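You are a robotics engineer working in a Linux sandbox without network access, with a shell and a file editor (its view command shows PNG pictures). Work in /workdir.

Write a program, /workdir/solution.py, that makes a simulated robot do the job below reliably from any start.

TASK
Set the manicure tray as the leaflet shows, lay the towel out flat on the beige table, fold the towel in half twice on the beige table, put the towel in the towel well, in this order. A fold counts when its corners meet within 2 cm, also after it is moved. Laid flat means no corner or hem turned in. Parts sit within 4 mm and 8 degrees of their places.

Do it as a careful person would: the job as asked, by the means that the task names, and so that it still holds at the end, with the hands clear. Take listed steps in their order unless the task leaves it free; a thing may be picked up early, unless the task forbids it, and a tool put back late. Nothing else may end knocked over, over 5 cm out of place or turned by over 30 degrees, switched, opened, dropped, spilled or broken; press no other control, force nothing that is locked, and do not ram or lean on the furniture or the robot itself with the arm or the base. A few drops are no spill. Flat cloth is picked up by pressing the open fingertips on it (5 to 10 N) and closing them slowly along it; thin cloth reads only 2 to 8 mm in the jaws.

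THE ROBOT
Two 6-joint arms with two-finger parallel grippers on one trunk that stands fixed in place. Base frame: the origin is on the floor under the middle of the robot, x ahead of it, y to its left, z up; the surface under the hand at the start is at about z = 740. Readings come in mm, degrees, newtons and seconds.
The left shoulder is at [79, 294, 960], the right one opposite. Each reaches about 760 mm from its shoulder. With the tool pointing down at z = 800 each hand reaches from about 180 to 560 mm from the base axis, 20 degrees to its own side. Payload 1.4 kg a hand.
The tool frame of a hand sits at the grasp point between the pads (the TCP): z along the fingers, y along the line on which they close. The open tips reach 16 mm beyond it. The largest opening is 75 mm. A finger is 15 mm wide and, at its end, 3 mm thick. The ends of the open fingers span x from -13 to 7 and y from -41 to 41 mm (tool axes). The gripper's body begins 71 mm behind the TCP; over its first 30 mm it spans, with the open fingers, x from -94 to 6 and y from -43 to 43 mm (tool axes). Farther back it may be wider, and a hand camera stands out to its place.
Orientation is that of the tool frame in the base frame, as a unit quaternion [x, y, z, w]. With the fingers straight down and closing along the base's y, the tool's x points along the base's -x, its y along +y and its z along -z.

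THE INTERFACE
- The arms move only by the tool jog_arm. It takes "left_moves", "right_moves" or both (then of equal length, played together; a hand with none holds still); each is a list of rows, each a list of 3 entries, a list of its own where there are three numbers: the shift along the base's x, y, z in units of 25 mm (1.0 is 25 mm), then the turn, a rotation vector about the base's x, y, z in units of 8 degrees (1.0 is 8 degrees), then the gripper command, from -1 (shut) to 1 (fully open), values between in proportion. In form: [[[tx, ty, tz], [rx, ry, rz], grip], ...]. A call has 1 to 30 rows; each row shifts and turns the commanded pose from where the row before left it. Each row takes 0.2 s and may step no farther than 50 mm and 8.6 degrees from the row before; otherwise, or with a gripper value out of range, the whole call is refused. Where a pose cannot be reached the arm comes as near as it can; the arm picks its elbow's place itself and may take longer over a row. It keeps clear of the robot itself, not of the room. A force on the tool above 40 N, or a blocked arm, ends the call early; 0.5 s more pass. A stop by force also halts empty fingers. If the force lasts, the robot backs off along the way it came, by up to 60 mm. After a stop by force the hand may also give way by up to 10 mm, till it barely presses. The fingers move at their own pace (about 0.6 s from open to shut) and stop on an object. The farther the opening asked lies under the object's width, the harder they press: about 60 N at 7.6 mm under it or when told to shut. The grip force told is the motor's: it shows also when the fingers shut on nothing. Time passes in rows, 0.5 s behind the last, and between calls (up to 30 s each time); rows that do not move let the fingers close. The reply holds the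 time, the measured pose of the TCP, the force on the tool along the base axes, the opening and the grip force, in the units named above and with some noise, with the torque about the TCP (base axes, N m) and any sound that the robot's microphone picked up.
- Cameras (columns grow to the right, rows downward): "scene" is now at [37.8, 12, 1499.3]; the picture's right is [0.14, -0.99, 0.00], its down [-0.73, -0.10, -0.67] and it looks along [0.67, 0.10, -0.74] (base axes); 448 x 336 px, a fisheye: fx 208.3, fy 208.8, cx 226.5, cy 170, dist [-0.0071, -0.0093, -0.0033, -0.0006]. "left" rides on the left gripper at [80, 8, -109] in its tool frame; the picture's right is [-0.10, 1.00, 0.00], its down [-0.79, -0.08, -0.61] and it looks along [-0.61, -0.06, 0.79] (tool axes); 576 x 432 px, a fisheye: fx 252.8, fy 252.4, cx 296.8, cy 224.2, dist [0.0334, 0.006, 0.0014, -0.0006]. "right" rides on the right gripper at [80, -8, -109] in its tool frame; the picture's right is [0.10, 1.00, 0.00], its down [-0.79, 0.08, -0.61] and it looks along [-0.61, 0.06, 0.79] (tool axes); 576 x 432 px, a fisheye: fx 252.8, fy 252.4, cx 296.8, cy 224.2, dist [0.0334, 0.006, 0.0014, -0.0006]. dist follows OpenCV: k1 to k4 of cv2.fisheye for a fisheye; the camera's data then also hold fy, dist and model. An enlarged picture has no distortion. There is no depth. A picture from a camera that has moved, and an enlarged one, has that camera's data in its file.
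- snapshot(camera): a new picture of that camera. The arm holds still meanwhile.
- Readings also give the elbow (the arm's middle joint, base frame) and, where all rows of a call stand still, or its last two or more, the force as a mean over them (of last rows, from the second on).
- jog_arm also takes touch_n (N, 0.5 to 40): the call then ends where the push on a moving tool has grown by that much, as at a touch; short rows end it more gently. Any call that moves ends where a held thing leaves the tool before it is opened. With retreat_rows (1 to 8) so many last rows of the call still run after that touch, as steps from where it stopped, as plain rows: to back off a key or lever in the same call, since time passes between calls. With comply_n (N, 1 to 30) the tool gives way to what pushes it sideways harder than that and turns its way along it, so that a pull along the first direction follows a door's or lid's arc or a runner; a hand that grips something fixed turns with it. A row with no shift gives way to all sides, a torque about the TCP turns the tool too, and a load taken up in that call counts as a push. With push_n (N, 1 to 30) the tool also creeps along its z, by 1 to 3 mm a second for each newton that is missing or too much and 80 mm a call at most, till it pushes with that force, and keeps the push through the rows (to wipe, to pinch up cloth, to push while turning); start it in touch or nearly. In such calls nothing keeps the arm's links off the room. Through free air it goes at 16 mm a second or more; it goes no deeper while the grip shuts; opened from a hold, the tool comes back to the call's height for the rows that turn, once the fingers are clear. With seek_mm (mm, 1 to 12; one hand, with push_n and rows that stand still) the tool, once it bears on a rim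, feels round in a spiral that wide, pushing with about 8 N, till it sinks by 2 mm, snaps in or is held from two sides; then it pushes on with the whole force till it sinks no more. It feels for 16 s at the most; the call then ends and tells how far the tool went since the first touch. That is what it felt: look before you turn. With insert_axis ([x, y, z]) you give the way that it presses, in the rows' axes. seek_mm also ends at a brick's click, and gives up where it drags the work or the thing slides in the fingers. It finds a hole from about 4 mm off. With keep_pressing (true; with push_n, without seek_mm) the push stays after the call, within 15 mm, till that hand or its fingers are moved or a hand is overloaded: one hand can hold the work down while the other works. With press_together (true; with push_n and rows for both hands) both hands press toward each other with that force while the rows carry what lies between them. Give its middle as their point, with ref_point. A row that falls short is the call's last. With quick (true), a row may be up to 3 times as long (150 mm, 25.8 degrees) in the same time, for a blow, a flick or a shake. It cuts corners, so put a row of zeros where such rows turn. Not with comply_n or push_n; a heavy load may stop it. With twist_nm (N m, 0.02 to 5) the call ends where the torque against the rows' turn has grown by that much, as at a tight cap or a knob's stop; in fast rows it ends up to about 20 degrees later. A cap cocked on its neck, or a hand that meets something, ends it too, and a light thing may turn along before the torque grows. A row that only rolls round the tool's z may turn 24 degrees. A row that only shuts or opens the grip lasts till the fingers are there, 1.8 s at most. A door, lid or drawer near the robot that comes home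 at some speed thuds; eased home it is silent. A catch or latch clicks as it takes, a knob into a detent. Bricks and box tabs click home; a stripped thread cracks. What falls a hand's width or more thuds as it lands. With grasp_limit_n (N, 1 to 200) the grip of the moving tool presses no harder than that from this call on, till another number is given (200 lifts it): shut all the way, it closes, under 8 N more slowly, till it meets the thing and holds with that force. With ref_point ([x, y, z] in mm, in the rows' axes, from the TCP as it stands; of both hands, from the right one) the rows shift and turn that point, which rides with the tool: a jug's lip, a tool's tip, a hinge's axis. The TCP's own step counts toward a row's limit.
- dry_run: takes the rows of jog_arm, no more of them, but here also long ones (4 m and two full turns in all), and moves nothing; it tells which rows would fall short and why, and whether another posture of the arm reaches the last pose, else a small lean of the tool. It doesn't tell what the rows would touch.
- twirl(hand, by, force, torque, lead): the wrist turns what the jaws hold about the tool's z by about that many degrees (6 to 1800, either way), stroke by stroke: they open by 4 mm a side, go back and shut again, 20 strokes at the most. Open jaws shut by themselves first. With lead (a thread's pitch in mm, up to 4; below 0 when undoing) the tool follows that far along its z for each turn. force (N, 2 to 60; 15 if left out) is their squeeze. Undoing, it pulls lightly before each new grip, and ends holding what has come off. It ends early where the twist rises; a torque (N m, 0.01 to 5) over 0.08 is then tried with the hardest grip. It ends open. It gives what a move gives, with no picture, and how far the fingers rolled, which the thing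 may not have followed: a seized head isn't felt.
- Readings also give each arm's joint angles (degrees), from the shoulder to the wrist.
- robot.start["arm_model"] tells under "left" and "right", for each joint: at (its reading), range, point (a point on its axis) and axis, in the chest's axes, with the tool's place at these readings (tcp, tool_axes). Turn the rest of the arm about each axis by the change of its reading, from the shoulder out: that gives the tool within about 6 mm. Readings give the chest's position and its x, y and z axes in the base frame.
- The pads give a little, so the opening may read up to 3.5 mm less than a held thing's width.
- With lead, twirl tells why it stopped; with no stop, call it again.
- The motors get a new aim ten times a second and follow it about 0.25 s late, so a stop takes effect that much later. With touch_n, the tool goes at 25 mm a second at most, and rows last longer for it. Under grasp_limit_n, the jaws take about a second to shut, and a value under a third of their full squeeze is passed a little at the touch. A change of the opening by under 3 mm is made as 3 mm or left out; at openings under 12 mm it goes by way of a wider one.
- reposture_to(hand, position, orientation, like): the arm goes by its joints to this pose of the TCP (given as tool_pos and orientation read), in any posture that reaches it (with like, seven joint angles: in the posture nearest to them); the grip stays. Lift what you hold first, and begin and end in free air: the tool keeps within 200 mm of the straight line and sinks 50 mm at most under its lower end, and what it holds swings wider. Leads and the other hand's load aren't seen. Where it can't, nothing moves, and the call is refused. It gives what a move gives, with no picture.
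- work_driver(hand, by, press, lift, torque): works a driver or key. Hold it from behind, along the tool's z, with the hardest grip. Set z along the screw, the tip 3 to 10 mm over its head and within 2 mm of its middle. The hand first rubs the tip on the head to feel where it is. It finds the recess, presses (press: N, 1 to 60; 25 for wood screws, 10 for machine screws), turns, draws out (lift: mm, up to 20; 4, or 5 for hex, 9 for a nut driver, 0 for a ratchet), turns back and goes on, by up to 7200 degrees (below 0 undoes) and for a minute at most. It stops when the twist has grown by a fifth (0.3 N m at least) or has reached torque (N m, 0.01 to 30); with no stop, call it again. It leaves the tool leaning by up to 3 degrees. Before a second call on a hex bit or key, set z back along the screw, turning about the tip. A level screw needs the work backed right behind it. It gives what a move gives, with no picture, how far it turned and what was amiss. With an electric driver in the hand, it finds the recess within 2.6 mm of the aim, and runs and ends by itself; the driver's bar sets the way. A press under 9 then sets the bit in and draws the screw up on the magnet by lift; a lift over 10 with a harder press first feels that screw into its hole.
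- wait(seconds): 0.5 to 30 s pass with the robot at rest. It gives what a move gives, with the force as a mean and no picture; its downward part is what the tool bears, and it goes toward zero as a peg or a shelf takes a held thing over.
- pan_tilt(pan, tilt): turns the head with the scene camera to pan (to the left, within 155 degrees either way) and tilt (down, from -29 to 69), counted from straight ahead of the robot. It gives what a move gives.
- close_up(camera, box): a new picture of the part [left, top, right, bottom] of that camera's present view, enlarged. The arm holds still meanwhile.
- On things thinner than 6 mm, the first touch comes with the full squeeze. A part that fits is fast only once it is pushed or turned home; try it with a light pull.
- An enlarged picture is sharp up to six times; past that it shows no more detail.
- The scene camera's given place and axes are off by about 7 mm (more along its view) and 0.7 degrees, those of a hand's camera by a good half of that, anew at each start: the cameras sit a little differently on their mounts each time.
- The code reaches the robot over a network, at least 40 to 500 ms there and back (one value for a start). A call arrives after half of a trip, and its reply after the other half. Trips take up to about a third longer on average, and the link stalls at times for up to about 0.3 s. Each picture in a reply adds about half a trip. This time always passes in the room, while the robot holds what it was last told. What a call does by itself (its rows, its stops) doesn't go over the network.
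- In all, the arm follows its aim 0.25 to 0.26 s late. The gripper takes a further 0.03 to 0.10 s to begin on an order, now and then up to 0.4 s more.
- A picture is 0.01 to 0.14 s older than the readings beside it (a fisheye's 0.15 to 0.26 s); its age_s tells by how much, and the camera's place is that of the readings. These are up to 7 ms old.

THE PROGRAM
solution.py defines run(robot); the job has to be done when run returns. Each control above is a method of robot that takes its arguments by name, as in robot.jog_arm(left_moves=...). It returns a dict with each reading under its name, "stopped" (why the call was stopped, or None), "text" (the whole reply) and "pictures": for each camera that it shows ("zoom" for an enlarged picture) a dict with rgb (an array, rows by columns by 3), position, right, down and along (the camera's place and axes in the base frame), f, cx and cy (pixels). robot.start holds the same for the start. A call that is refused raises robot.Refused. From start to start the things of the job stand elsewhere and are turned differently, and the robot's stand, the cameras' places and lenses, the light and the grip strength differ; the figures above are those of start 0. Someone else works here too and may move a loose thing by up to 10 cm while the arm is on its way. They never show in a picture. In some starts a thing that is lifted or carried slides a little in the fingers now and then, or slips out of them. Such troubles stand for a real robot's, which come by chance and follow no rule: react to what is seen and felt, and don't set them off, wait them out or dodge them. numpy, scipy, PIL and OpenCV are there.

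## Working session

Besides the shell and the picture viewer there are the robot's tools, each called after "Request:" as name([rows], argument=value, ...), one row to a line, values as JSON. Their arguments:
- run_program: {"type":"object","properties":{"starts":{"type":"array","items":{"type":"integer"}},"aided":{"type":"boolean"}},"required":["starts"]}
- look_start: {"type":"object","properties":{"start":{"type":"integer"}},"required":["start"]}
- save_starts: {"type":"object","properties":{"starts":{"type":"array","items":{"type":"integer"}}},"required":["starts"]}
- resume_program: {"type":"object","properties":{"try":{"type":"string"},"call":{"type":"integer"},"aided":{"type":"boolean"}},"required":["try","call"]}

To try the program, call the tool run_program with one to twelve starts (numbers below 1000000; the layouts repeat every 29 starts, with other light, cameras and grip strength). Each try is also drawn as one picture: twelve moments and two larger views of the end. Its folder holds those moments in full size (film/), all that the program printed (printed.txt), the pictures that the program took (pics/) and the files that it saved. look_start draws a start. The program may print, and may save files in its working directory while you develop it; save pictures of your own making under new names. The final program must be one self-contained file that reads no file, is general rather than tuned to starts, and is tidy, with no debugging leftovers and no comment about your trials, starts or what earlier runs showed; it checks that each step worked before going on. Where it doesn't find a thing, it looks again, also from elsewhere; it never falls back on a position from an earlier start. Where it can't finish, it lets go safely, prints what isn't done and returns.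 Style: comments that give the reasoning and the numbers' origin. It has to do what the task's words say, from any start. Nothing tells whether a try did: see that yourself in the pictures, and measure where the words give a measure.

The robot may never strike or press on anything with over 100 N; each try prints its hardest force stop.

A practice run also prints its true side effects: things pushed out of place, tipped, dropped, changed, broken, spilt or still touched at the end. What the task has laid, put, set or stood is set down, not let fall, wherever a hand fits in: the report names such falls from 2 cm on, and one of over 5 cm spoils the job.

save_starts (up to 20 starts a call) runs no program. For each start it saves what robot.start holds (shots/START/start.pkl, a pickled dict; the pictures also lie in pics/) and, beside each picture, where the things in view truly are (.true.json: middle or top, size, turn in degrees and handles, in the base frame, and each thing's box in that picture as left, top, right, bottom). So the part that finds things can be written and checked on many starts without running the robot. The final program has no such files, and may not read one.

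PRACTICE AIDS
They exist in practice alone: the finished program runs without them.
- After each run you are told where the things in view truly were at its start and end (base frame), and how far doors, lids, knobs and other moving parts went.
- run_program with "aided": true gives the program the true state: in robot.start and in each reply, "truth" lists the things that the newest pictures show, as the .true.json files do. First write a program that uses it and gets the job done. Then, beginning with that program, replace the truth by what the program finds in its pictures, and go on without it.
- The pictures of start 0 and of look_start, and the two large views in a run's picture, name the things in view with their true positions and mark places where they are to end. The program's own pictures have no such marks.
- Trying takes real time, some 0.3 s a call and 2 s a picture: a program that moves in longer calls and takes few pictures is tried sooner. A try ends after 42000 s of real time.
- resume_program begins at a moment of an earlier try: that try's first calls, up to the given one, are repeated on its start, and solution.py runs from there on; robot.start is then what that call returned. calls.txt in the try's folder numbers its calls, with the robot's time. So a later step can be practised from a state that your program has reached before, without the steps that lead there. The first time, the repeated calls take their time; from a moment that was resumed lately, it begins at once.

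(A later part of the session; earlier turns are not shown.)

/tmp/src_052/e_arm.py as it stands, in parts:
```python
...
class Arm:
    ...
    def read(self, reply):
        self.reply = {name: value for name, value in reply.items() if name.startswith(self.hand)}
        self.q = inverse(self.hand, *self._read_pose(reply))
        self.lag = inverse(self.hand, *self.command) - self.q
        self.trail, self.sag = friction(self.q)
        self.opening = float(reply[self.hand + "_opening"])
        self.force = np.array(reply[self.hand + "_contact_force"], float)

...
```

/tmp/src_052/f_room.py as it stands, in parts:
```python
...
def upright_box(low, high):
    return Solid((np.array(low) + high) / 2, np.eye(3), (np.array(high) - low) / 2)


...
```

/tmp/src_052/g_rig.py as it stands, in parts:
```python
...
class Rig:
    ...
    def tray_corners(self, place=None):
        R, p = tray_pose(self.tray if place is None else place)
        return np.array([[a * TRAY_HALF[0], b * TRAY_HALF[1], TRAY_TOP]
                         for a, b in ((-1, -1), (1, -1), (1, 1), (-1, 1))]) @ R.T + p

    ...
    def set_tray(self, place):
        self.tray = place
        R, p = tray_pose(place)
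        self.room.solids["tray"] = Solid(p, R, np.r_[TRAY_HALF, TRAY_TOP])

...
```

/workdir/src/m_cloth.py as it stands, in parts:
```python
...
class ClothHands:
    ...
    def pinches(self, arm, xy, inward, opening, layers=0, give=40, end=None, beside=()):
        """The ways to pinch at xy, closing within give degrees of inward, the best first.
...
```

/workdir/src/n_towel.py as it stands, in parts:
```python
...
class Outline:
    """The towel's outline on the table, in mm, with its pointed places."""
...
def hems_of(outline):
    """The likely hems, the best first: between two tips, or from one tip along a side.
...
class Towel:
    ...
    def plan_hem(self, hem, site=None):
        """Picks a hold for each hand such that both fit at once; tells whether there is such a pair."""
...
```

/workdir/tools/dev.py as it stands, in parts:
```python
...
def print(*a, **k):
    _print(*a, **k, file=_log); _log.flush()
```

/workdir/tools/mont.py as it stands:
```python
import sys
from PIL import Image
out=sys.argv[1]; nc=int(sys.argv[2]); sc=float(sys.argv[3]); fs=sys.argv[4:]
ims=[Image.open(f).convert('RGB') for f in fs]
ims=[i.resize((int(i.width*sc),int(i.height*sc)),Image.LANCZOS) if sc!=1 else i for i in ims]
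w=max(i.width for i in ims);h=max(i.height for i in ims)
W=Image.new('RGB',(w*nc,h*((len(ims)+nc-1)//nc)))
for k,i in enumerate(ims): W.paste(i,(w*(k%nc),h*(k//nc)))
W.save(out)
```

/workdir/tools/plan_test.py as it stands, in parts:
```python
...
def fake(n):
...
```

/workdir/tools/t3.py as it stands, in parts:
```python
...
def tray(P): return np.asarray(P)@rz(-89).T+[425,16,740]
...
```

View /workdir/v/m.png

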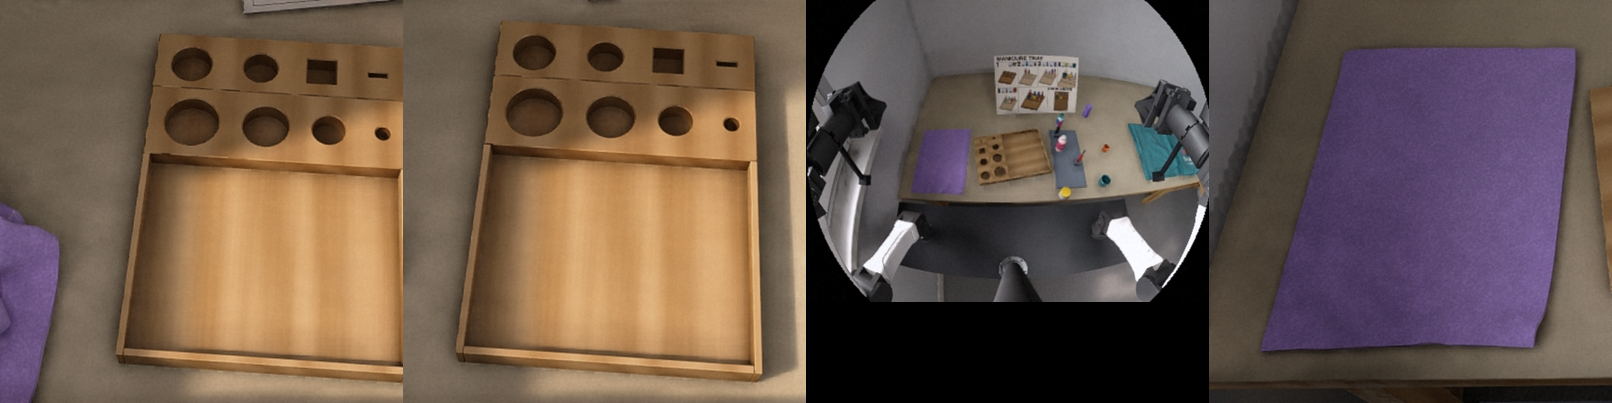

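```bash
cd /workdir && ls runs/053_start4/pics | grep png | sed -n 16,26p | tr '\n' ' '; python tools/mont.py v/m.png 4 0.9 $(ls runs/053_start4/pics/*.png | sed -n 18,19p) $(ls runs/053_start11/pics/*.png | sed -n 21,22p); sed -n 1,287p src/e_arm.py
```

```text
085_scene.png 094_scene.png 095_zoom.png 098_scene.png 106_scene.png 117_scene.png 118_zoom.png 119_scene.png 127_scene.png 132_scene.png 133_zoom.png 

class Trouble(Exception):
    """A step did not work; the caller looks again and retries, or gives up."""


class NoWay(Trouble):
    """A move was not begun, because no clear way for it was found."""


def between(a, b, t):
    """The pose a fraction t of the way from pose a to pose b."""
    return a[0] + (b[0] - a[0]) * t, rot(rotvec(b[1] @ a[1].T) * t) @ a[1]


def pose_gap(a, b):
    cos = (np.sum(a[1] * b[1]) - 1) / 2
    return np.linalg.norm(b[0] - a[0]), math.degrees(math.acos(max(-1.0, min(1.0, cos))))


def line(poses, step, turn=6.0):
    """Poses along straight lines through the given ones, one for each row of 0.2 s."""
    out = []
    for a, b in zip(poses[:-1], poses[1:]):
        mm, deg = pose_gap(a, b)
        n = int(max(mm / step, deg / turn)) + 1
        out += [between(a, b, (i + 1) / n) for i in range(n)]
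    return out


def grip_for(opening):
    return float(np.clip(opening / 37.5 - 1, -1, 1))


def friction(q):
    """Degrees by which each joint trails its command either way, and by which it sags; read off the arm.

    At the shoulder and at the wrist's pitch both grow with the lever (in m) of the weight beyond."""
    r = np.radians(q)
    hand = -0.125 * math.sin(r[1] + r[2] + r[3])
    whole = 0.264 * math.sin(r[1]) + 0.252 * math.cos(r[1] + r[2] - 0.24) + hand
    return (np.array([0.35, max(0.1 + 3.35 * whole, 0.6), 1.05, 0.78 + 3.3 * abs(hand), 0.85, 0.85]),
            np.array([0.0, -0.55 * whole, 0.0, -0.1, 0.0, 0.0]))


STIFFNESS = np.array([80.0, 80.0, 80.0, 10.0, 10.0, 10.0])      # each joint gives way like a spring, N m per radian
EMPTY = 1.5                                     # jaws that read less than this hold nothing
TIP = 16.0                                      # the fingertips' reach beyond the TCP
# Corrections of an arm, all found anew from pictures of the tray: six joint zeros, their
# play and their sag (degrees), the shift (mm) and lean (degrees) of the arm's foot, and the
# shift and turn of the camera on its mount. Their usual values, and their spread:
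CORRECTION_START = np.r_[np.zeros(6), -0.16, -0.08, -0.03, -0.02, -0.12, -0.08,
                         -0.1, 0.25, 0.35, -0.85, -0.5, 0.0, 0.0, 0.0, 0.0, 0.0, -1.0, np.zeros(6)]
CORRECTION_SPREAD = np.r_[[3.0] * 6, [0.06] * 6, [0.3] * 6, [5.0] * 3, [0.4] * 2, [3.5] * 3, [0.35] * 3]


def corrected_joints(q, lean, fix):
    """True joint angles from those read: each joint sags in step with the weight's lever on it."""
    r = np.radians(q)
    pitch = r[1] + r[2] + r[3]
    lever = np.array([r[0], math.sin(r[1]), math.cos(r[1] + r[2]), math.sin(pitch), math.sin(r[4]) * math.cos(pitch),
                      math.sin(pitch) * math.sin(r[5]) + math.cos(pitch) * math.cos(r[5]) * math.sin(r[4])])
    return q + fix[:6] + fix[6:12] * lean + fix[12:18] * lever


def footing(hand, fix):
    """Turn and shift that take the arm's own frame to the frame of the table."""
    foot, R = np.array([60.0, 300.0 * SIDE[hand], 900.0]), rx(fix[21]) @ ry(fix[22])
    return R, foot + fix[18:21] - R @ foot


def drive(plans, **options):
    """Plays commanded joint angles and grips, {arm: (commands, grips)}, for one arm or both."""
    arms = list(plans)
    todo = [{arm: (forward(arm.hand, plans[arm][0][k]), float(plans[arm][1][k])) for arm in arms}
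            for k in range(len(plans[arms[0]][0]))]
    while todo:
        steps, last = [], {arm: (arm.command, arm.grip) for arm in arms}
        for step in todo:
            # A row may be 50 mm and 8.6 degrees long at the most.
            n = int(max(max(mm / 48.0, deg / 8.3) for mm, deg in (pose_gap(last[arm][0], step[arm][0]) for arm in arms))) + 1
            steps += [{arm: (between(last[arm][0], step[arm][0], (i + 1) / n), step[arm][1]) for arm in arms} for i in range(n)]
            last = step
        count = math.ceil(len(steps) / math.ceil(len(steps) / 30))
        moves = {arm.hand + "_moves": jog_rows(arm.command, [step[arm] for step in steps[:count]]) for arm in arms}
        reply = arms[0].robot.jog_arm(**moves, **options)
        for arm in arms:
            arm.command, arm.grip = steps[count - 1][arm]
            arm.read(reply)
        why = reply.get("stopped") or next((text for name, text in reply.items() if "out of reach" in name), None)
        if why:
            for arm in (arms[0], arms[0].other):
                arm.resume(reply)
            # Cloth that settles in the jaws ends a call just as a thing that falls out does.
            if "left the tool" not in why or min(arm.opening for arm in arms) < EMPTY:
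                raise Trouble("the arm stopped: %s" % why)
            count = int(re.search(r"row (\d+)", why).group(1))
        todo = steps[count:]


def allowed(ways):
    """Whether the robot's self-check passes these runs of true joint angles, {arm: joints}."""
    moves = {}
    for arm, joints in ways.items():
        picks = np.linspace(0, len(joints) - 1, min(len(joints), 30)).round().astype(int)
        moves[arm.hand + "_moves"] = jog_rows(arm.command, [(forward(arm.hand, arm.to_reading(joints[k])), arm.grip) for k in picks])
    try:
        return "would meet" not in arm.robot.dry_run(**moves)["text"]
    except arm.robot.Refused:
        return True


def jog_rows(pose, steps):
    rows = []
    for (p, R), grip in steps:
        rows.append([((p - pose[0]) / 25).tolist(), (np.degrees(rotvec(R @ pose[1].T)) / 8).tolist(), grip])
        pose = p, R
    return rows


class Arm:
    """Moves one arm through true poses, making up for its reading errors and its friction."""

    def __init__(self, robot, hand):
        self.robot, self.hand, self.other = robot, hand, None
        self.set_fix(CORRECTION_START.copy())
        self.grip = 1.0
        self.load = np.zeros((0, 4))            # spheres (tool axes, radius) over what it carries
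        self.command = self._read_pose(robot.start)
        self.lead = np.zeros(6)                 # how far the command leads each joint, as a share of its friction
        self.read(robot.start)
        view = View(robot.start["pictures"][hand])
        p, R = self.command
        self.mount = R.T @ (view.p - p), R.T @ view.R

    def set_fix(self, fix):
        self.fix, self.foot = fix, footing(self.hand, fix)

    def _read_pose(self, reply):
        return (np.array(reply[self.hand + "_tool_pos"], float),
                Rotation.from_quat(reply[self.hand + "_orientation"]).as_matrix())

    def read(self, reply):
        self.reply = {name: value for name, value in reply.items() if name.startswith(self.hand)}
        self.q = inverse(self.hand, *self._read_pose(reply))
        self.lag = inverse(self.hand, *self.command) - self.q
        self.trail, self.sag = friction(self.q)
        self.opening = float(reply[self.hand + "_opening"])
        self.force = np.array(reply[self.hand + "_contact_force"], float)

    def resume(self, reply):
        """A stop of either arm leaves both commands unknown; gives the present pose as a new one."""
        self.command, self.lead = self._read_pose(reply), np.zeros(6)
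        try:
            reply = self.robot.reposture_to(hand=self.hand, position=self.command[0].tolist(),
                                            orientation=list(reply[self.hand + "_orientation"]),
                                            like=list(reply[self.hand + "_joint angles"]))
        except self.robot.Refused:
            pass
        self.read(reply)

    @property
    def lean(self):
        """Which way each joint's play is taken up, from -1 to 1."""
        return np.clip((self.lag - self.sag) / (0.5 * self.trail), -1, 1)

    def joints(self):
        return corrected_joints(self.q, self.lean, self.fix)

    def forward(self, q):
        p, axes = forward(self.hand, np.asarray(q))
        return p @ self.foot[0].T + self.foot[1], self.foot[0] @ axes

    def inverse(self, p, axes):
        return inverse(self.hand, (p - self.foot[1]) @ self.foot[0], self.foot[0].T @ axes)

    def pose(self):
        return self.forward(self.joints())

    def heading(self, p):
        return math.degrees(math.atan2(p[1] - 300.0 * SIDE[self.hand], p[0] - 60.0))

    def camera_in_tool(self, fix=None):
        fix = self.fix if fix is None else fix
        return self.mount[0] + fix[23:26], rot(np.radians(fix[26:29])) @ self.mount[1]

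    def to_reading(self, q_true, lean=0.0):
        return q_true - (corrected_joints(q_true, lean, self.fix) - q_true)

    def margin(self, q):
        """Degrees left to the nearest joint limit at true joint angles, less for poses out of reach."""
        return joint_margin(q - self.fix[:6])

    def commands(self, joints, start=None):
        """Commands that lead each joint through true angles by most of its friction lag."""
        out, last = [], self.joints() if start is None else start
        for q in joints:
            moving = np.abs(q - last) > 0.04
            self.lead, last = np.where(moving, 0.85 * np.sign(q - last), self.lead), np.where(moving, q, last)
            trail, sag = friction(q)
            out.append(np.clip(self.to_reading(q, self.lead) + sag + self.lead * trail, JOINT_LOW + [1, 1, 20, 1, 1, 1], JOINT_HIGH - 1))
        return out

    def play(self, joints, opening=None, still=1, **options):
        commands = self.commands(joints)
        commands += commands[-1:] * still
        drive({self: (commands, [self.grip if opening is None else grip_for(opening)] * len(commands))}, **options)

    def solve(self, poses):
        joints = self.inverse(*map(np.array, zip(*poses)))
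        if self.margin(joints).min() < -2:
            raise NoWay("a pose on the way is out of reach")
        return list(joints)

    def through(self, poses, step=25.0, turn=6.0, opening=None, still=1, **options):
        """Straight lines from where the tool is through true poses; step is mm a row."""
        self.play(self.solve(line([self.pose()] + list(poses), step, turn)), opening, still, **options)

    def curve(self, corners, step=35.0, start=None):
        """Joint angles on straight lines in joint space, easing in and out."""
        joints, last = [], self.joints() if start is None else start
        for q in corners:
            mm, deg = pose_gap(forward(self.hand, last), forward(self.hand, q))
            n = int(1.3 * max(mm / step, deg / 7.0, np.abs(q - last).max() / 8.0)) + 1
            joints += [last + (q - last) * (k - 0.08 * math.sin(2 * math.pi * k)) for k in np.arange(1, n + 1) / n]
            last = q
        return joints

    def swing(self, corners, opening=None, step=35.0):
        self.play(self.curve(corners, step), opening)

    def settle(self, p, R, mm=0.8, tries=5):
        """Brings the tool at rest to a true pose in free air, joint by joint."""
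        want = self.solve([(p, R)])[0]
        for _ in range(tries):
            far, deg = pose_gap(self.pose(), (p, R))
            if far < mm and deg < 0.6 * mm:
                break
            miss = want - self.joints()
            # A joint that is already pulled the right way needs only the missing
            # angle; one that has to turn back must cross its dead band first.
            pull = (self.lag - self.sag) / self.trail
            there = np.abs(miss) < np.array([0.05, 0.05, 0.06, 0.12, 0.15, 0.25])
            self.lead = np.where(there, 0.7 * pull, np.where(pull * np.sign(miss) > 0.5, pull, 0.7 * np.sign(miss)))
            drive({self: ([self.q + np.where(there, 0.0, miss) + self.sag + self.lead * self.trail] * 2, [self.grip] * 2)})
        return pose_gap(self.pose(), (p, R))[0]

    def pressing(self, force):
        """How far each joint's command must run ahead to push with this force at the fingertips."""
        q = self.joints()
        p, R = self.forward(q + np.vstack([np.zeros(6), 0.01 * np.eye(6)]))
        tips = p + R[..., 2] * TIP
        torque = (tips[1:] - tips[0]) @ np.asarray(force, float) / math.radians(0.01) / 1000
        return np.degrees(torque / STIFFNESS)

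    def jaws(self, opening, rows=2, **options):
        """Sets the opening in mm while the arm holds still."""
        self.grip = grip_for(opening)
        still = [[[0, 0, 0], [0, 0, 0], self.grip]] * rows
        self.read(self.robot.jog_arm(**{self.hand + "_moves": still}, **options))
        return self.opening

    def _placed(self, pic):
        view = View(pic)
        p, R = self.pose()
        mount_p, mount_R = self.camera_in_tool()
        view.p, view.R = p + R @ mount_p, R @ mount_R
        return view

    def look(self):
        """A picture from the hand's camera, with the camera's corrected place."""
        return self._placed(self.robot.snapshot(camera=self.hand)["pictures"][self.hand])

    def look_closely(self, view, points, border=12):
        """An enlarged picture of the part of a view that holds these points."""
        box = box_around(view, points, border, 96)
        return self._placed(self.robot.close_up(camera=self.hand, box=box)["pictures"]["zoom"])


def box_around(view, points, border, least):
    """A square box inside the picture; least is the side at which enlarging stays sharp."""
    px = view.project(points)
    low, high = px.min(0), px.max(0)
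    size = np.array(view.rgb.shape[1::-1], float)
    half = min(max((high - low).max() / 2 + border, least / 2), size.min() / 2 - 1)
    middle = np.clip((low + high) / 2, half, size - half - 1)
    return [int(round(v)) for v in np.r_[middle - half, middle + half]]
```

View /workdir/v/m.png

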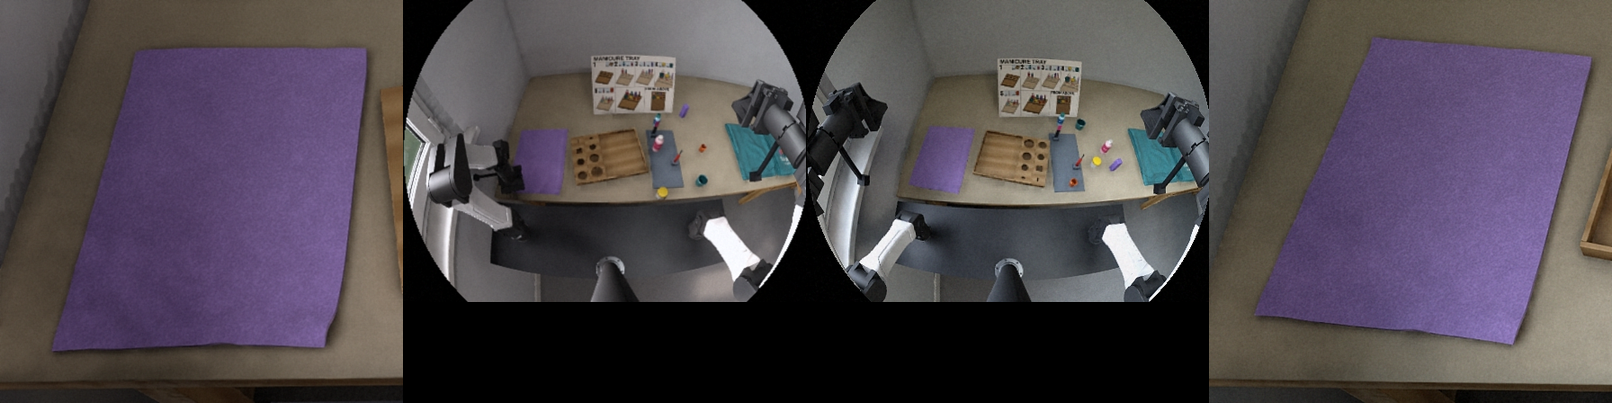

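```bash
cd /workdir && python tools/mont.py v/m.png 2 1.0 runs/053_start4/pics/117_scene.png runs/053_start4/pics/118_zoom.png; cat src/f_room.py
```

```text
def hand_shape():
    """Spheres (x, y, z, radius; tool axes) over the shut gripper, and how each moves as it opens.

    A finger is a wedge: its back edge slants to x = -94 and it thickens from 3 to 33 mm."""
    spheres = []
    for z, back in ((16, -9), (8, -14), (-1, -21), (-10, -30), (-19, -40), (-28, -52), (-37, -70), (-46, -94), (-57, -94)):
        for x in np.linspace(back, 6, int((6 - back) / 13) + 2):
            spheres += [(x, side * y, z, 0, side) for y in (0, 3 + 0.4 * (16 - z)) for side in (-0.5, 0.5)]
    spheres = [(x, 2 * y, z, r, side) for x, y, z, r, side in spheres]
    spheres += [(x, y, -73, 14, 0) for x in (-82, -56, -30, -6) for y in (-33, -11, 11, 33)]       # rail
    spheres += [(-44, 0, z, 31, 0) for z in (-100, -130, -160)] + [(-82, 0, -100, 18, 0)]          # motors
    spheres += [(x, 0, -124, 12, 0) for x in (10, 35, 60)] + [(88, y, -120, 17, 0) for y in (-8, 8)]  # camera
    return np.array(spheres, float)


HAND_SHAPE = hand_shape()
LOW_THINGS = ("board", "file holder", "pusher holder", "tray")


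def arm_shapes(arm, joints, opening):
    """Spheres over the hand, what it carries and the links, for each set of joint angles.

    The centres come twice: where they truly are, and where the robot reads them to be."""
    own = np.vstack([HAND_SHAPE[:, :3] + HAND_SHAPE[:, 4:] * [0, opening, 0], arm.load[:, :3]])
    both = np.array([joints, np.subtract(joints, arm.fix[:6])])
    p, R, (shoulder, elbow, joint, wrist, outward) = forward(arm.hand, both, links=True)
    links = [wrist + 35 * outward, wrist + 62 * outward, joint, joint + 45 * outward, (shoulder + 2 * elbow) / 3]
    links += [elbow + t * (joint - elbow) for t in (0.0, 0.2, 0.4, 0.6, 0.8)]
    centres = np.concatenate([own @ np.swapaxes(R, -1, -2) + p[..., None, :], np.stack(links, -2)], -2)
    centres[0] = centres[0] @ arm.foot[0].T + arm.foot[1]
    return centres, np.r_[HAND_SHAPE[:, 3], arm.load[:, 3], 36, 36, 44, 36, 44, 52, 48, 44, 42, 42]


def gaps_to(solids, centres, radii):
    gaps, middles = np.full(len(centres), 999.0), centres[:, :len(HAND_SHAPE)].mean(1)
    for solid in solids:
        # The whole hand lies within 170 mm of its middle; farther things can only meet the links.
        near = solid.distance(middles) < 230
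        gaps = np.minimum(gaps, (solid.distance(centres[:, -10:]) - radii[-10:]).min(1))
        if near.any():
            gaps[near] = np.minimum(gaps[near], (solid.distance(centres[near]) - radii).min(1))
    return gaps


def gaps_between(shapes, other):
    """Gaps from many postures of one arm to one of the other, less 10 mm for their sway.

    The robot's self-check keeps a hand some 20 to 30 mm farther off the other arm's links."""
    def coarse(centres, radii):
        # Every fifth of the fingers' points will do for this.
        some = (radii > 0) | (np.arange(len(radii)) % 5 == 0)
        return centres[..., some, :], (radii + np.r_[np.zeros(len(radii) - 10), [16] * 5, [26] * 5])[some]

    (own, radii), (far, far_radii) = coarse(*shapes), coarse(*other)
    apart = [(spatial.distance.cdist(a.reshape(-1, 3), b) - far_radii).min(1) for a, b in zip(own, far)]
    return (np.min(apart, 0).reshape(-1, len(radii)) - radii).min(1) - 10


def nearness(gaps):
    """Cost of coming near things; under 6 mm it outweighs all else."""
    return 0.04 * np.clip(25 - gaps, 0, None) ** 2 + 1000 * (gaps < 6)


def strain(arm, joints):
    """Cost of coming near the joints' limits."""
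    return 0.15 * np.clip(10 - arm.margin(np.asarray(joints)), 0, None) ** 2


class Solid:
    """A box, or a cylinder about its own z, that the arms keep clear of."""

    def __init__(self, centre, R, half, cylinder=False):
        self.centre, self.R, self.half, self.cylinder = np.array(centre, float), R, np.array(half, float), cylinder

    def distance(self, points):
        d = np.abs((points - self.centre) @ self.R)
        if self.cylinder:
            d = np.stack([np.hypot(d[..., 0], d[..., 1]) - self.half[0], d[..., 2] - self.half[2]], -1)
        else:
            d = d - self.half
        return np.linalg.norm(np.maximum(d, 0), axis=-1) + np.minimum(d.max(-1), 0)


def upright_box(low, high):
    return Solid((np.array(low) + high) / 2, np.eye(3), (np.array(high) - low) / 2)


class Room:
    """What stands around the arms, and ways between it."""

    def __init__(self, arms):
        self.arms = arms
        self.solids = {}
        self.caution = 0.0
        # The robot's own beam, mast and arm feet, as far as its self-check keeps an arm off them.
        self.body = [upright_box([-100, -440, 745], [163, 440, 856]), Solid([10, 0, 1200], np.eye(3), [63, 63, 400], True)]
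        self.body += [Solid([60, 300 * side, 920], np.eye(3), [60, 60, 75], True) for side in SIDE.values()]

    @contextlib.contextmanager
    def careful(self, mm):
        """Meanwhile every gap counts as so much less; for ways that the self-check has refused."""
        self.caution = mm
        try:
            yield
        finally:
            self.caution = 0.0

    def floor(self, points, margin):
        """Height of the table, or of the low things on it, under these points; edges count margin mm wider."""
        height = np.full(points.shape[:-1], TABLE_Z)
        for name in LOW_THINGS:
            if name in self.solids:
                solid = self.solids[name]
                own = (points[..., :2] - solid.centre[:2]) @ solid.R[:2, :2]
                height[(np.abs(own) < solid.half[:2] + margin).all(-1)] = solid.centre[2] + solid.half[2]
                if name == "tray":
                    height[(np.abs(own - WELL_CENTRE) < WELL_HALF - margin).all(-1)] = TABLE_Z + TRAY_FLOOR
        return height

    def other_arm(self, arm):
        centres, radii = arm_shapes(arm.other, [arm.other.joints()], arm.other.opening)
        return centres[:, 0], radii

    def gaps(self, arm, joints, opening, skip=()):
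        """For each set of joint angles the least distance to anything, the other arm included."""
        gaps, shapes = self.gaps_to_things(arm, joints, opening, skip)
        return np.minimum(gaps, gaps_between(shapes, self.other_arm(arm)) - self.caution)

    def gaps_to_things(self, arm, joints, opening, skip=()):
        (centres, read), radii = shapes = arm_shapes(arm, joints, opening)
        # The fingertips have to work near the table, so there the gap counts from their
        # own level: it is only asked that the rest of the hand stays higher up.
        slack = np.zeros(len(radii))
        slack[:len(HAND_SHAPE)] = np.clip(HAND_SHAPE[:, 2] + 40, 0, 56) * 0.5
        slack[len(HAND_SHAPE):len(HAND_SHAPE) + len(arm.load)] = 30
        # The self-check goes by the joints' readings, not by their true angles.
        return np.min([(centres[..., 2] - radii + slack).min(1) - TABLE_Z,
                       gaps_to([solid for name, solid in self.solids.items() if name not in skip], centres, radii) - self.caution / 3,
                       gaps_to(self.body, centres, radii) + 12, gaps_to(self.body, read, radii) - 4 - self.caution], 0), shapes

    def route(self, arm, goal, opening, start=None, skip=(), keep=25.0):
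        """Corners in joint space of a short way to goal that keeps so many mm off things.

        The shortest way through a set of likely and random postures is tried leg by leg."""
        start = arm.joints() if start is None else start
        ends = self.gaps(arm, [start, goal], opening, skip)
        ends_p = arm.forward([start, goal])[0]

        def clear(joints):
            away = np.linalg.norm(arm.forward(joints)[0][:, None] - ends_p, axis=2)
            need = np.minimum(keep, (np.minimum(ends, 12.0) - 3.0 + 0.1 * away).min(1))
            return self.gaps(arm, joints, opening, skip) >= need

        def raised(q, mm):
            p, R = arm.forward(q)
            for lean in (0, 15, 30):
                heading = rz(arm.heading(p))
                up = arm.inverse(p + mm * UP, heading @ ry(-lean) @ heading.T @ R)
                if arm.margin(up) > 2:
                    return up
            return q

        if clear(arm.curve([goal], 25.0, start)).all():
            return [goal]
        rng = np.random.default_rng(0)
        vias = [raised(q, mm) for q in (start, (start + goal) / 2, goal) for mm in (40, 90, 160)]
        vias += [np.array([q[0], -10, -5, -20, 0, q[5]]) for q in (start, goal)]
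        vias += [start + (goal - start) * rng.uniform() + rng.normal(0, 0.3 + k / 70, 6) * [20, 20, 20, 25, 20, 40]
                 - [0, 12, 0, 0, 0, 0] for k in range(90)]
        vias += [arm.inverse(p + rng.normal(0, 50, 3) + 50 * UP, R) for p, R in map(arm.forward, (start, goal)) for _ in range(25)]
        vias = np.array(vias)[arm.margin(np.array(vias)) > 2]
        nodes = np.vstack([start, goal, vias[clear(vias)]])
        cost = spatial.distance.squareform(spatial.distance.pdist(nodes * [1, 1, 1, 0.6, 0.6, 0.3]) + 8.0)
        tried = set()
        for _ in range(60):
            before = csgraph.dijkstra(cost, indices=1, return_predecessors=True)[1]
            if before[0] < 0:
                break
            way = [0]
            while way[-1] != 1:
                way.append(before[way[-1]])
            for a, b in zip(way[:-1], way[1:]):
                if (a, b) not in tried and not clear(arm.curve([nodes[b]], 25.0, nodes[a])).all():
                    cost[a, b] = cost[b, a] = 0.0
                    break
                tried.add((a, b))
            else:
                return list(nodes[way[1:]])
        if keep < 25:
            raise NoWay("no clear way for the %s arm" % arm.hand)
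        first, last = (self.way_out(arm, q, opening, skip) for q in (start, goal))
        return first[1:] + self.route(arm, last[-1], opening, first[-1], skip, 12.0) + last[-2::-1]

    def way_out(self, arm, q, opening, skip):
        """Small steps out of a tight place, each to where the arm is freest."""
        rng, way, gap = np.random.default_rng(0), [q], self.gaps(arm, [q], opening, skip)[0]
        for _ in range(14):
            tries = np.array([t for t in way[-1] + rng.normal(0, 1, (60, 6)) * [1.2, 1.5, 2, 3, 3, 4] if arm.margin(t) > 0] or way[-1:])
            gaps = self.gaps(arm, tries, opening, skip)
            if gap > 50 or gaps.max() <= gap:
                break
            way, gap = way + [tries[gaps.argmax()]], gaps.max()
        return way

    def travel(self, arm, goal, opening=None, step=35.0, skip=(), then=()):
        """Goes to goal on a way that the self-check passes, as it must the joint angles that then follow."""
        for caution in (0.0, 12.0, 30.0):
            with self.careful(caution):
                corners = self.route(arm, goal, max(arm.opening, opening or 0.0), skip=skip)
            if allowed({arm: arm.curve(corners, step) + list(then)}):
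                return arm.swing(corners, opening, step)
        raise NoWay("the %s arm would meet the robot itself" % arm.hand)
```

View /workdir/v/m.png

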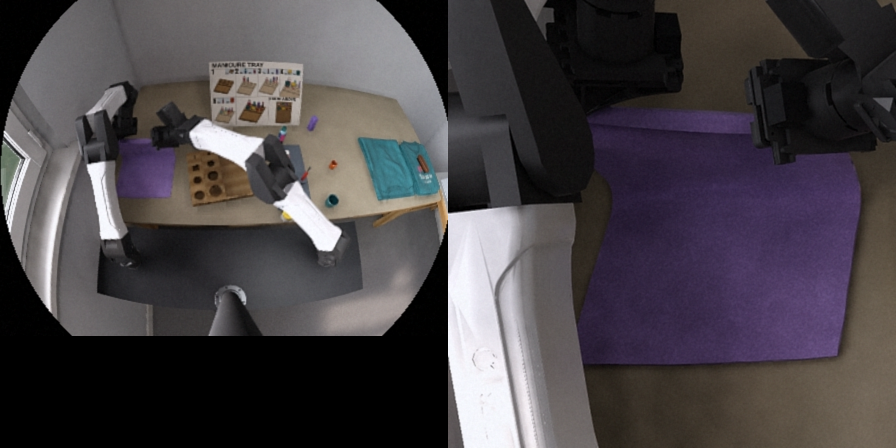

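```bash
cd /workdir && cat tools/plan_test.py; cat tools/mock.py | head -60; cat /tmp/ed.py; sed -n 1,66p src/g_rig.py; sed -n 190,210p src/g_rig.py
```

```text
# planning only, on an ideal robot, for every layout: heap hem -> turn_over -> lay_toward
import time,io,contextlib
src=open('/workdir/tools/mock.py').read(); exec(src[:src.index('os.makedirs')]); exec(open('/workdir/tools/devcloth.py').read())
class M2(Mock):
    def dry_run(s,**k): return dict(text='ok')
def fake(n):
    m=M2(n); m.truth=truth(n); rig=Rig(m); t=m.truth; tb=t['beige table']; rig.front=tb['top'][0]-412; rig.side=tb['top'][1]+915
    for a in rig.arms.values(): a.set_fix(np.zeros(29))
    rig.room.solids["wall"] = upright_box([-600, rig.side + 12, 0], [1500, rig.side + 500, 2500]); rig.room.solids["sill"] = upright_box([-600, rig.side - 38, 985], [rig.front + 200, rig.side + 500, 1035])
    tr=t['manicure tray']; rig.set_tray(np.r_[tr['centre'][:2],tr['yaw']])
    true_solids(rig,m)
    for k in [k for k in rig.room.solids if ' ' in k and not k.startswith('set') and k!='manicure board']: del rig.room.solids[k]
    for h,a in rig.arms.items(): m.pose[h]=a.command=forward(h,rig.rest_joints(h)); a.read(m.rep())
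    rig.overview(); return m,rig
def poly(P):
    P=np.array(P,float); pts=np.vstack([a+(b-a)*np.arange(0,1,1/np.linalg.norm(b-a))[:,None] for a,b in zip(P,np.roll(P,-1,0))]); return Outline(pts)
if __name__=='__main__':
  o0,c0=pickle.load(open('/workdir/runs/026_start19/t01.pkl','rb'))[2:]
  for n in map(int,sys.argv[1:]):
    m,rig=fake(n); T=Towel(rig); c=np.array(m.truth['towel']['own_corners'])[:,:2]
    R=rz(direction(c[0]-c[2])-direction(c0[0,:2]-c0[2,:2]))[:2,:2]; o=Outline((o0-c0[2,:2])@R.T+c[2]); t0=time.process_time(); msg=[]
    hems=hems_of(o); h=hems[0]; S=T.site
    for name,f in (('heap',lambda: T.turn_over(h) if T.room_for_right(h) else (msg.append('SHIFT'),T.shift(o,h))),('toward',lambda:T.lay_toward(hems_of(poly([S.at(0,0),S.at(332,0),S.at(332,260),S.at(0,260)]))[0] if 0 else min(hems_of(poly([S.at(0,0),S.at(332,0),S.at(332,260),S.at(0,260)]))[:2],key=lambda h:h.holds[0][0][0])))):
        try: f(); rig.rest_both()
        except Trouble as e:
            msg.append((name,str(e),[a.pose()[0].round().tolist() for a in rig.arms.values()])); m,rig=fake(n); T=Towel(rig)
    print(n,S.origin,'%.0f'%direction(S.ahead),'reach %.0f'%S.reach(738),'hem cost %.0f span %.0f'%(h.cost,h.span),[round(x.cost) for x in hems[1:3]],'cpu %.0f t %.0f'%(time.process_time()-t0,m.t),msg,flush=True)
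# kinematic stand-in for smoke tests: python tools/mock.py START
import sys,os,pickle,runpy,numpy as np
exec(open('/workdir/tools/common.py').read())
class Mock:
    class Refused(Exception): pass
    def __init__(s,n):
        s.start=pickle.load(open(f'/workdir/shots/{n}/start.pkl','rb')); s.start['truth']=list(truth(n).values()); s.t=0
        s.pose={h:(np.array(s.start[h+'_tool_pos']),Rotation.from_quat(s.start[h+'_orientation']).as_matrix()) for h in SIDE}; s.op={h:75. for h in SIDE}
    def rep(s):
        r=dict(s.start); r['time_s']=s.t
        for h in SIDE: r[h+'_tool_pos']=s.pose[h][0].tolist(); r[h+'_orientation']=Rotation.from_matrix(s.pose[h][1]).as_quat().tolist(); r[h+'_opening']=max(5.5,s.op[h])
        return r
    def jog_arm(s,**k):
        for h in SIDE:
            rows=k.get(h+'_moves') or []; assert len(rows)<=30
            for t,w,g in rows:
                assert np.linalg.norm(t)<=2 and np.linalg.norm(w)*8<=8.6 and -1<=g<=1
                p,R=s.pose[h]; s.pose[h]=(p+25*np.array(t),rot(np.radians(8*np.array(w)))@R); s.op[h]=(g+1)*37.5
        s.t+=.5+.2*max(len(k.get(h+'_moves') or []) for h in SIDE); return s.rep()
    def snapshot(s,camera): return dict(pictures={camera:s.start['pictures'][camera]})
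    def close_up(s,camera,box):
        pic=s.start['pictures'][camera]; v=View(pic); m=[(box[0]+box[2])/2,(box[1]+box[3])/2]; z=v.rays(np.array(m)); x=unit(np.cross(v.R[:,1],z)); y=np.cross(z,x)
        f=224/math.tan((box[2]-box[0])/2/v.f[0]); u,w=np.meshgrid(np.arange(448)-223.5,np.arange(448)-223.5)
        rgb=cv2.remap(v.rgb,v.project(v.p+u[...,None]*x+w[...,None]*y+f*z).astype(np.float32),None,cv2.INTER_CUBIC)
        return dict(pictures={'zoom':dict(rgb=rgb,position=v.p,right=x,down=y,along=z,f=f,cx=223.5,cy=223.5)})
    def __getattr__(s,n): return lambda **k: s.rep()
os.makedirs('/tmp/mock',exist_ok=True); os.chdir('/tmp/mock')
try: runpy.run_path('/workdir/solution.py')['run'](Mock(int(sys.argv[1])))
finally: print(open('log.txt').read()[-int(os.environ.get('N',2500)):])
def sub(f,a,b,n=1):
    s=open(f).read(); assert a in s,(f,a[:60]); open(f,'w').write(s.replace(a,b) if n==0 else s.replace(a,b,n))
def cut(f,a,b,new):
    s=open(f).read(); i=s.index(a); j=s.index(b,i) if b else len(s); open(f,'w').write(s[:i]+new+s[j:])


def tray_pose(place):
    """Axes and origin of the tray from its x, y and turn."""
    return rz(place[2]), np.array([place[0], place[1], TABLE_Z])


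def fit_tray(view, place, filled=(), search=0.0, near=False):
    R, p = tray_pose(place)
    fit = TrayFit(view, view.R.T @ R, view.R.T @ (p - view.p), filled)
    return (fit.search(search) if search else fit).refine(doubt=2.0 if near else 30.0)


def tray_place(fit):
    """The x, y and turn of the tray that a fit stands for."""
    R, p = fit.view.R @ fit.R, fit.view.p + fit.view.R @ fit.t
    return np.array([p[0], p[1], math.degrees(math.atan2(R[1, 0], R[0, 0]))])


def commonest(pixels):
    """Log colour of the commonest hue among these pixels: that of the bare table."""
    colours = log_colour(pixels)
    chroma = colours[:, :2] - colours[:, 1:]
    near = spatial.distance.cdist(chroma[::10], chroma) < 0.05
    return np.median(colours[near[near.sum(1).argmax()]], 0)


class Plan:
    """A picture redrawn from straight above, true for things at height z."""

    def __init__(self, view, low, high, z, mm=1.0):
        self.low, self.mm = np.array(low, float), mm
        x, y = np.meshgrid(np.arange(low[0], high[0], mm), np.arange(low[1], high[1], mm))
        self.xy = np.dstack([x, y])
        px = view.project(np.dstack([x, y, np.full_like(x, z)]))
        self.seen = view.inside(px)
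        self.rgb = cv2.remap(view.rgb, px.astype(np.float32), None, cv2.INTER_LINEAR)

    def to_mm(self, px):
        return self.low + np.asarray(px, float) * self.mm

    def to_px(self, xy):
        return (np.asarray(xy, float)[..., :2] - self.low) / self.mm


class Rig:
    """Both arms and the head camera, brought to one frame by pictures of the tray."""

    def __init__(self, robot):
        self.robot = robot
        self.arms = {hand: Arm(robot, hand) for hand in SIDE}
        self.arms["left"].other, self.arms["right"].other = self.arms["right"], self.arms["left"]
        self.head_fix = np.zeros(3), np.eye(3)
        self.tray = None
        self.wide = None
        self.room = Room(self.arms)
        self.front = self.side = None

    def rest_joints(self, hand):
        """Raised and drawn back, where the arm hides nothing from the head camera."""
        return np.array([0.0, -45.0, 5.0, -35.0, 0.0, 0.0])

    def _head_view(self, pic):
        view = View(pic)
        view.p, view.R = view.p + view.R @ self.head_fix[0], view.R @ self.head_fix[1]
        return view

    def _fix_head(self, fit):
        """Shifts and turns the head camera on its mount so that it sees the tray where it is."""
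        view = fit.view
        R, p = tray_pose(self.tray)
        given_R, given_t = view.R.T @ R, view.R.T @ (p - view.p)
        turn = rotvec(fit.R @ given_R.T)
        seen = np.r_[fit.t - rot(turn) @ given_t, turn]
        # The mount is off by about 7 mm and 0.7 degrees; edges err together, hence the 0.1.
        prior = np.diag([1 / 7.0 ** 2] * 3 + [1 / 0.012 ** 2] * 3)
        d = np.linalg.solve(0.1 * fit.info + prior, 0.1 * fit.info @ seen)
        shift, turn = -rot(d[3:]).T @ d[:3], rot(d[3:]).T
        self.head_fix = self.head_fix[0] + self.head_fix[1] @ shift, self.head_fix[1] @ turn

    def go_rest(self, hand):
        arm = self.arms[hand]
        if np.abs(arm.joints() - self.rest_joints(hand)).max() > 5:
            self.room.travel(arm, self.rest_joints(hand), step=45.0)
            # The robot's record of the command creeps away from this one by some 0.03 mm a call.
            arm.resume(arm.reply)
```

```bash
cd /workdir && cat > /tmp/t7.py <<'E'
__name__='x'
exec(open('/workdir/tools/plan_test.py').read())
m,rig=fake(7); rig.front,rig.side=202,521; rig.room.solids["wall"] = upright_box([-600, rig.side + 12, 0], [1500, rig.side + 500, 2500]); rig.room.solids["sill"] = upright_box([-600, rig.side - 38, 985], [rig.front + 200, rig.side + 500, 1035])
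for k in list(rig.room.solids):
    if k.startswith('set '): rig.room.solids[k].centre+=np.r_[np.array([420.7,6.4])-rig.tray[:2],0]
rig.set_tray(np.array([420.7,6.4,-156.9])); T=Towel(rig); print(rig.tray_corners().round())
for x in (250,260,270,290,310):
    for y in (215,230,245):
        t0=time.process_time(); w=T.hands.pinches(T.right,np.array([x,y]),np.array([1.,0]),54,1,30); wl=T.hands.pinches(T.left,np.array([x,y+232]),np.array([1.,0]),54,1,30)
        print(x,y,len(w),w and (round(w[0].cost),round(w[0].yaw),w[0].pitch),len(wl),wl and round(wl[0].cost),'%.2f'%(time.process_time()-t0))
o=Outline(pickle.load(open('/workdir/runs/053_start7/t05.pkl','rb'))[2] if os.path.exists('/workdir/runs/053_start7/t05.pkl') else None)
for h in hems_of(o)[:3]: print(h.cost,h.whole,h.sense,[e[0][1].round() for e in h.ends],T.plan_hem(h),[[len(T.hands.pinches(a,*x[1:])) for x in e] for a,e in zip((T.right,T.left),h.ends)])
E
python /tmp/t7.py
```

```text
[[ 466.  194.  764.]
 [ 254.  104.  764.]
 [ 376. -181.  764.]
 [ 587.  -91.  764.]]
250 215 0 [] 3 29 0.09
250 230 0 [] 3 29 0.08
250 245 0 [] 3 33 0.08
260 215 0 [] 7 18 0.09
260 230 0 [] 7 20 0.08
260 245 0 [] 13 28 0.08
270 215 8 (9, 90, np.int64(20)) 26 11 0.09
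270 230 6 (12, 90, np.int64(20)) 26 14 0.08
270 245 5 (15, 90, np.int64(30)) 19 22 0.08
290 215 20 (5, 90, np.int64(20)) 32 8 0.09
290 230 16 (11, 90, np.int64(30)) 27 14 0.09
290 245 13 (11, 90, np.int64(30)) 20 21 0.09
310 215 21 (8, 90, np.int64(20)) 34 8 0.11
310 230 16 (11, 90, np.int64(30)) 28 14 0.10
310 245 16 (11, 90, np.int64(30)) 20 21 0.10
3.561654481939163 True 1 [array([250., 230.]), array([261., 455.])] True [[0, 0, 0, 13, 12], [7, 8, 9, 46, 57]]
20.254879383504687 True -1 [array([502., 221.]), array([518., 448.])] False [[0, 0, 0, 0, 0], [31, 42, 50, 105, 142]]
37.67138019246367 False 1 [array([242., 271.]), array([261., 455.])] True [[0, 12, 15], [7, 8, 9, 46, 57]]
```

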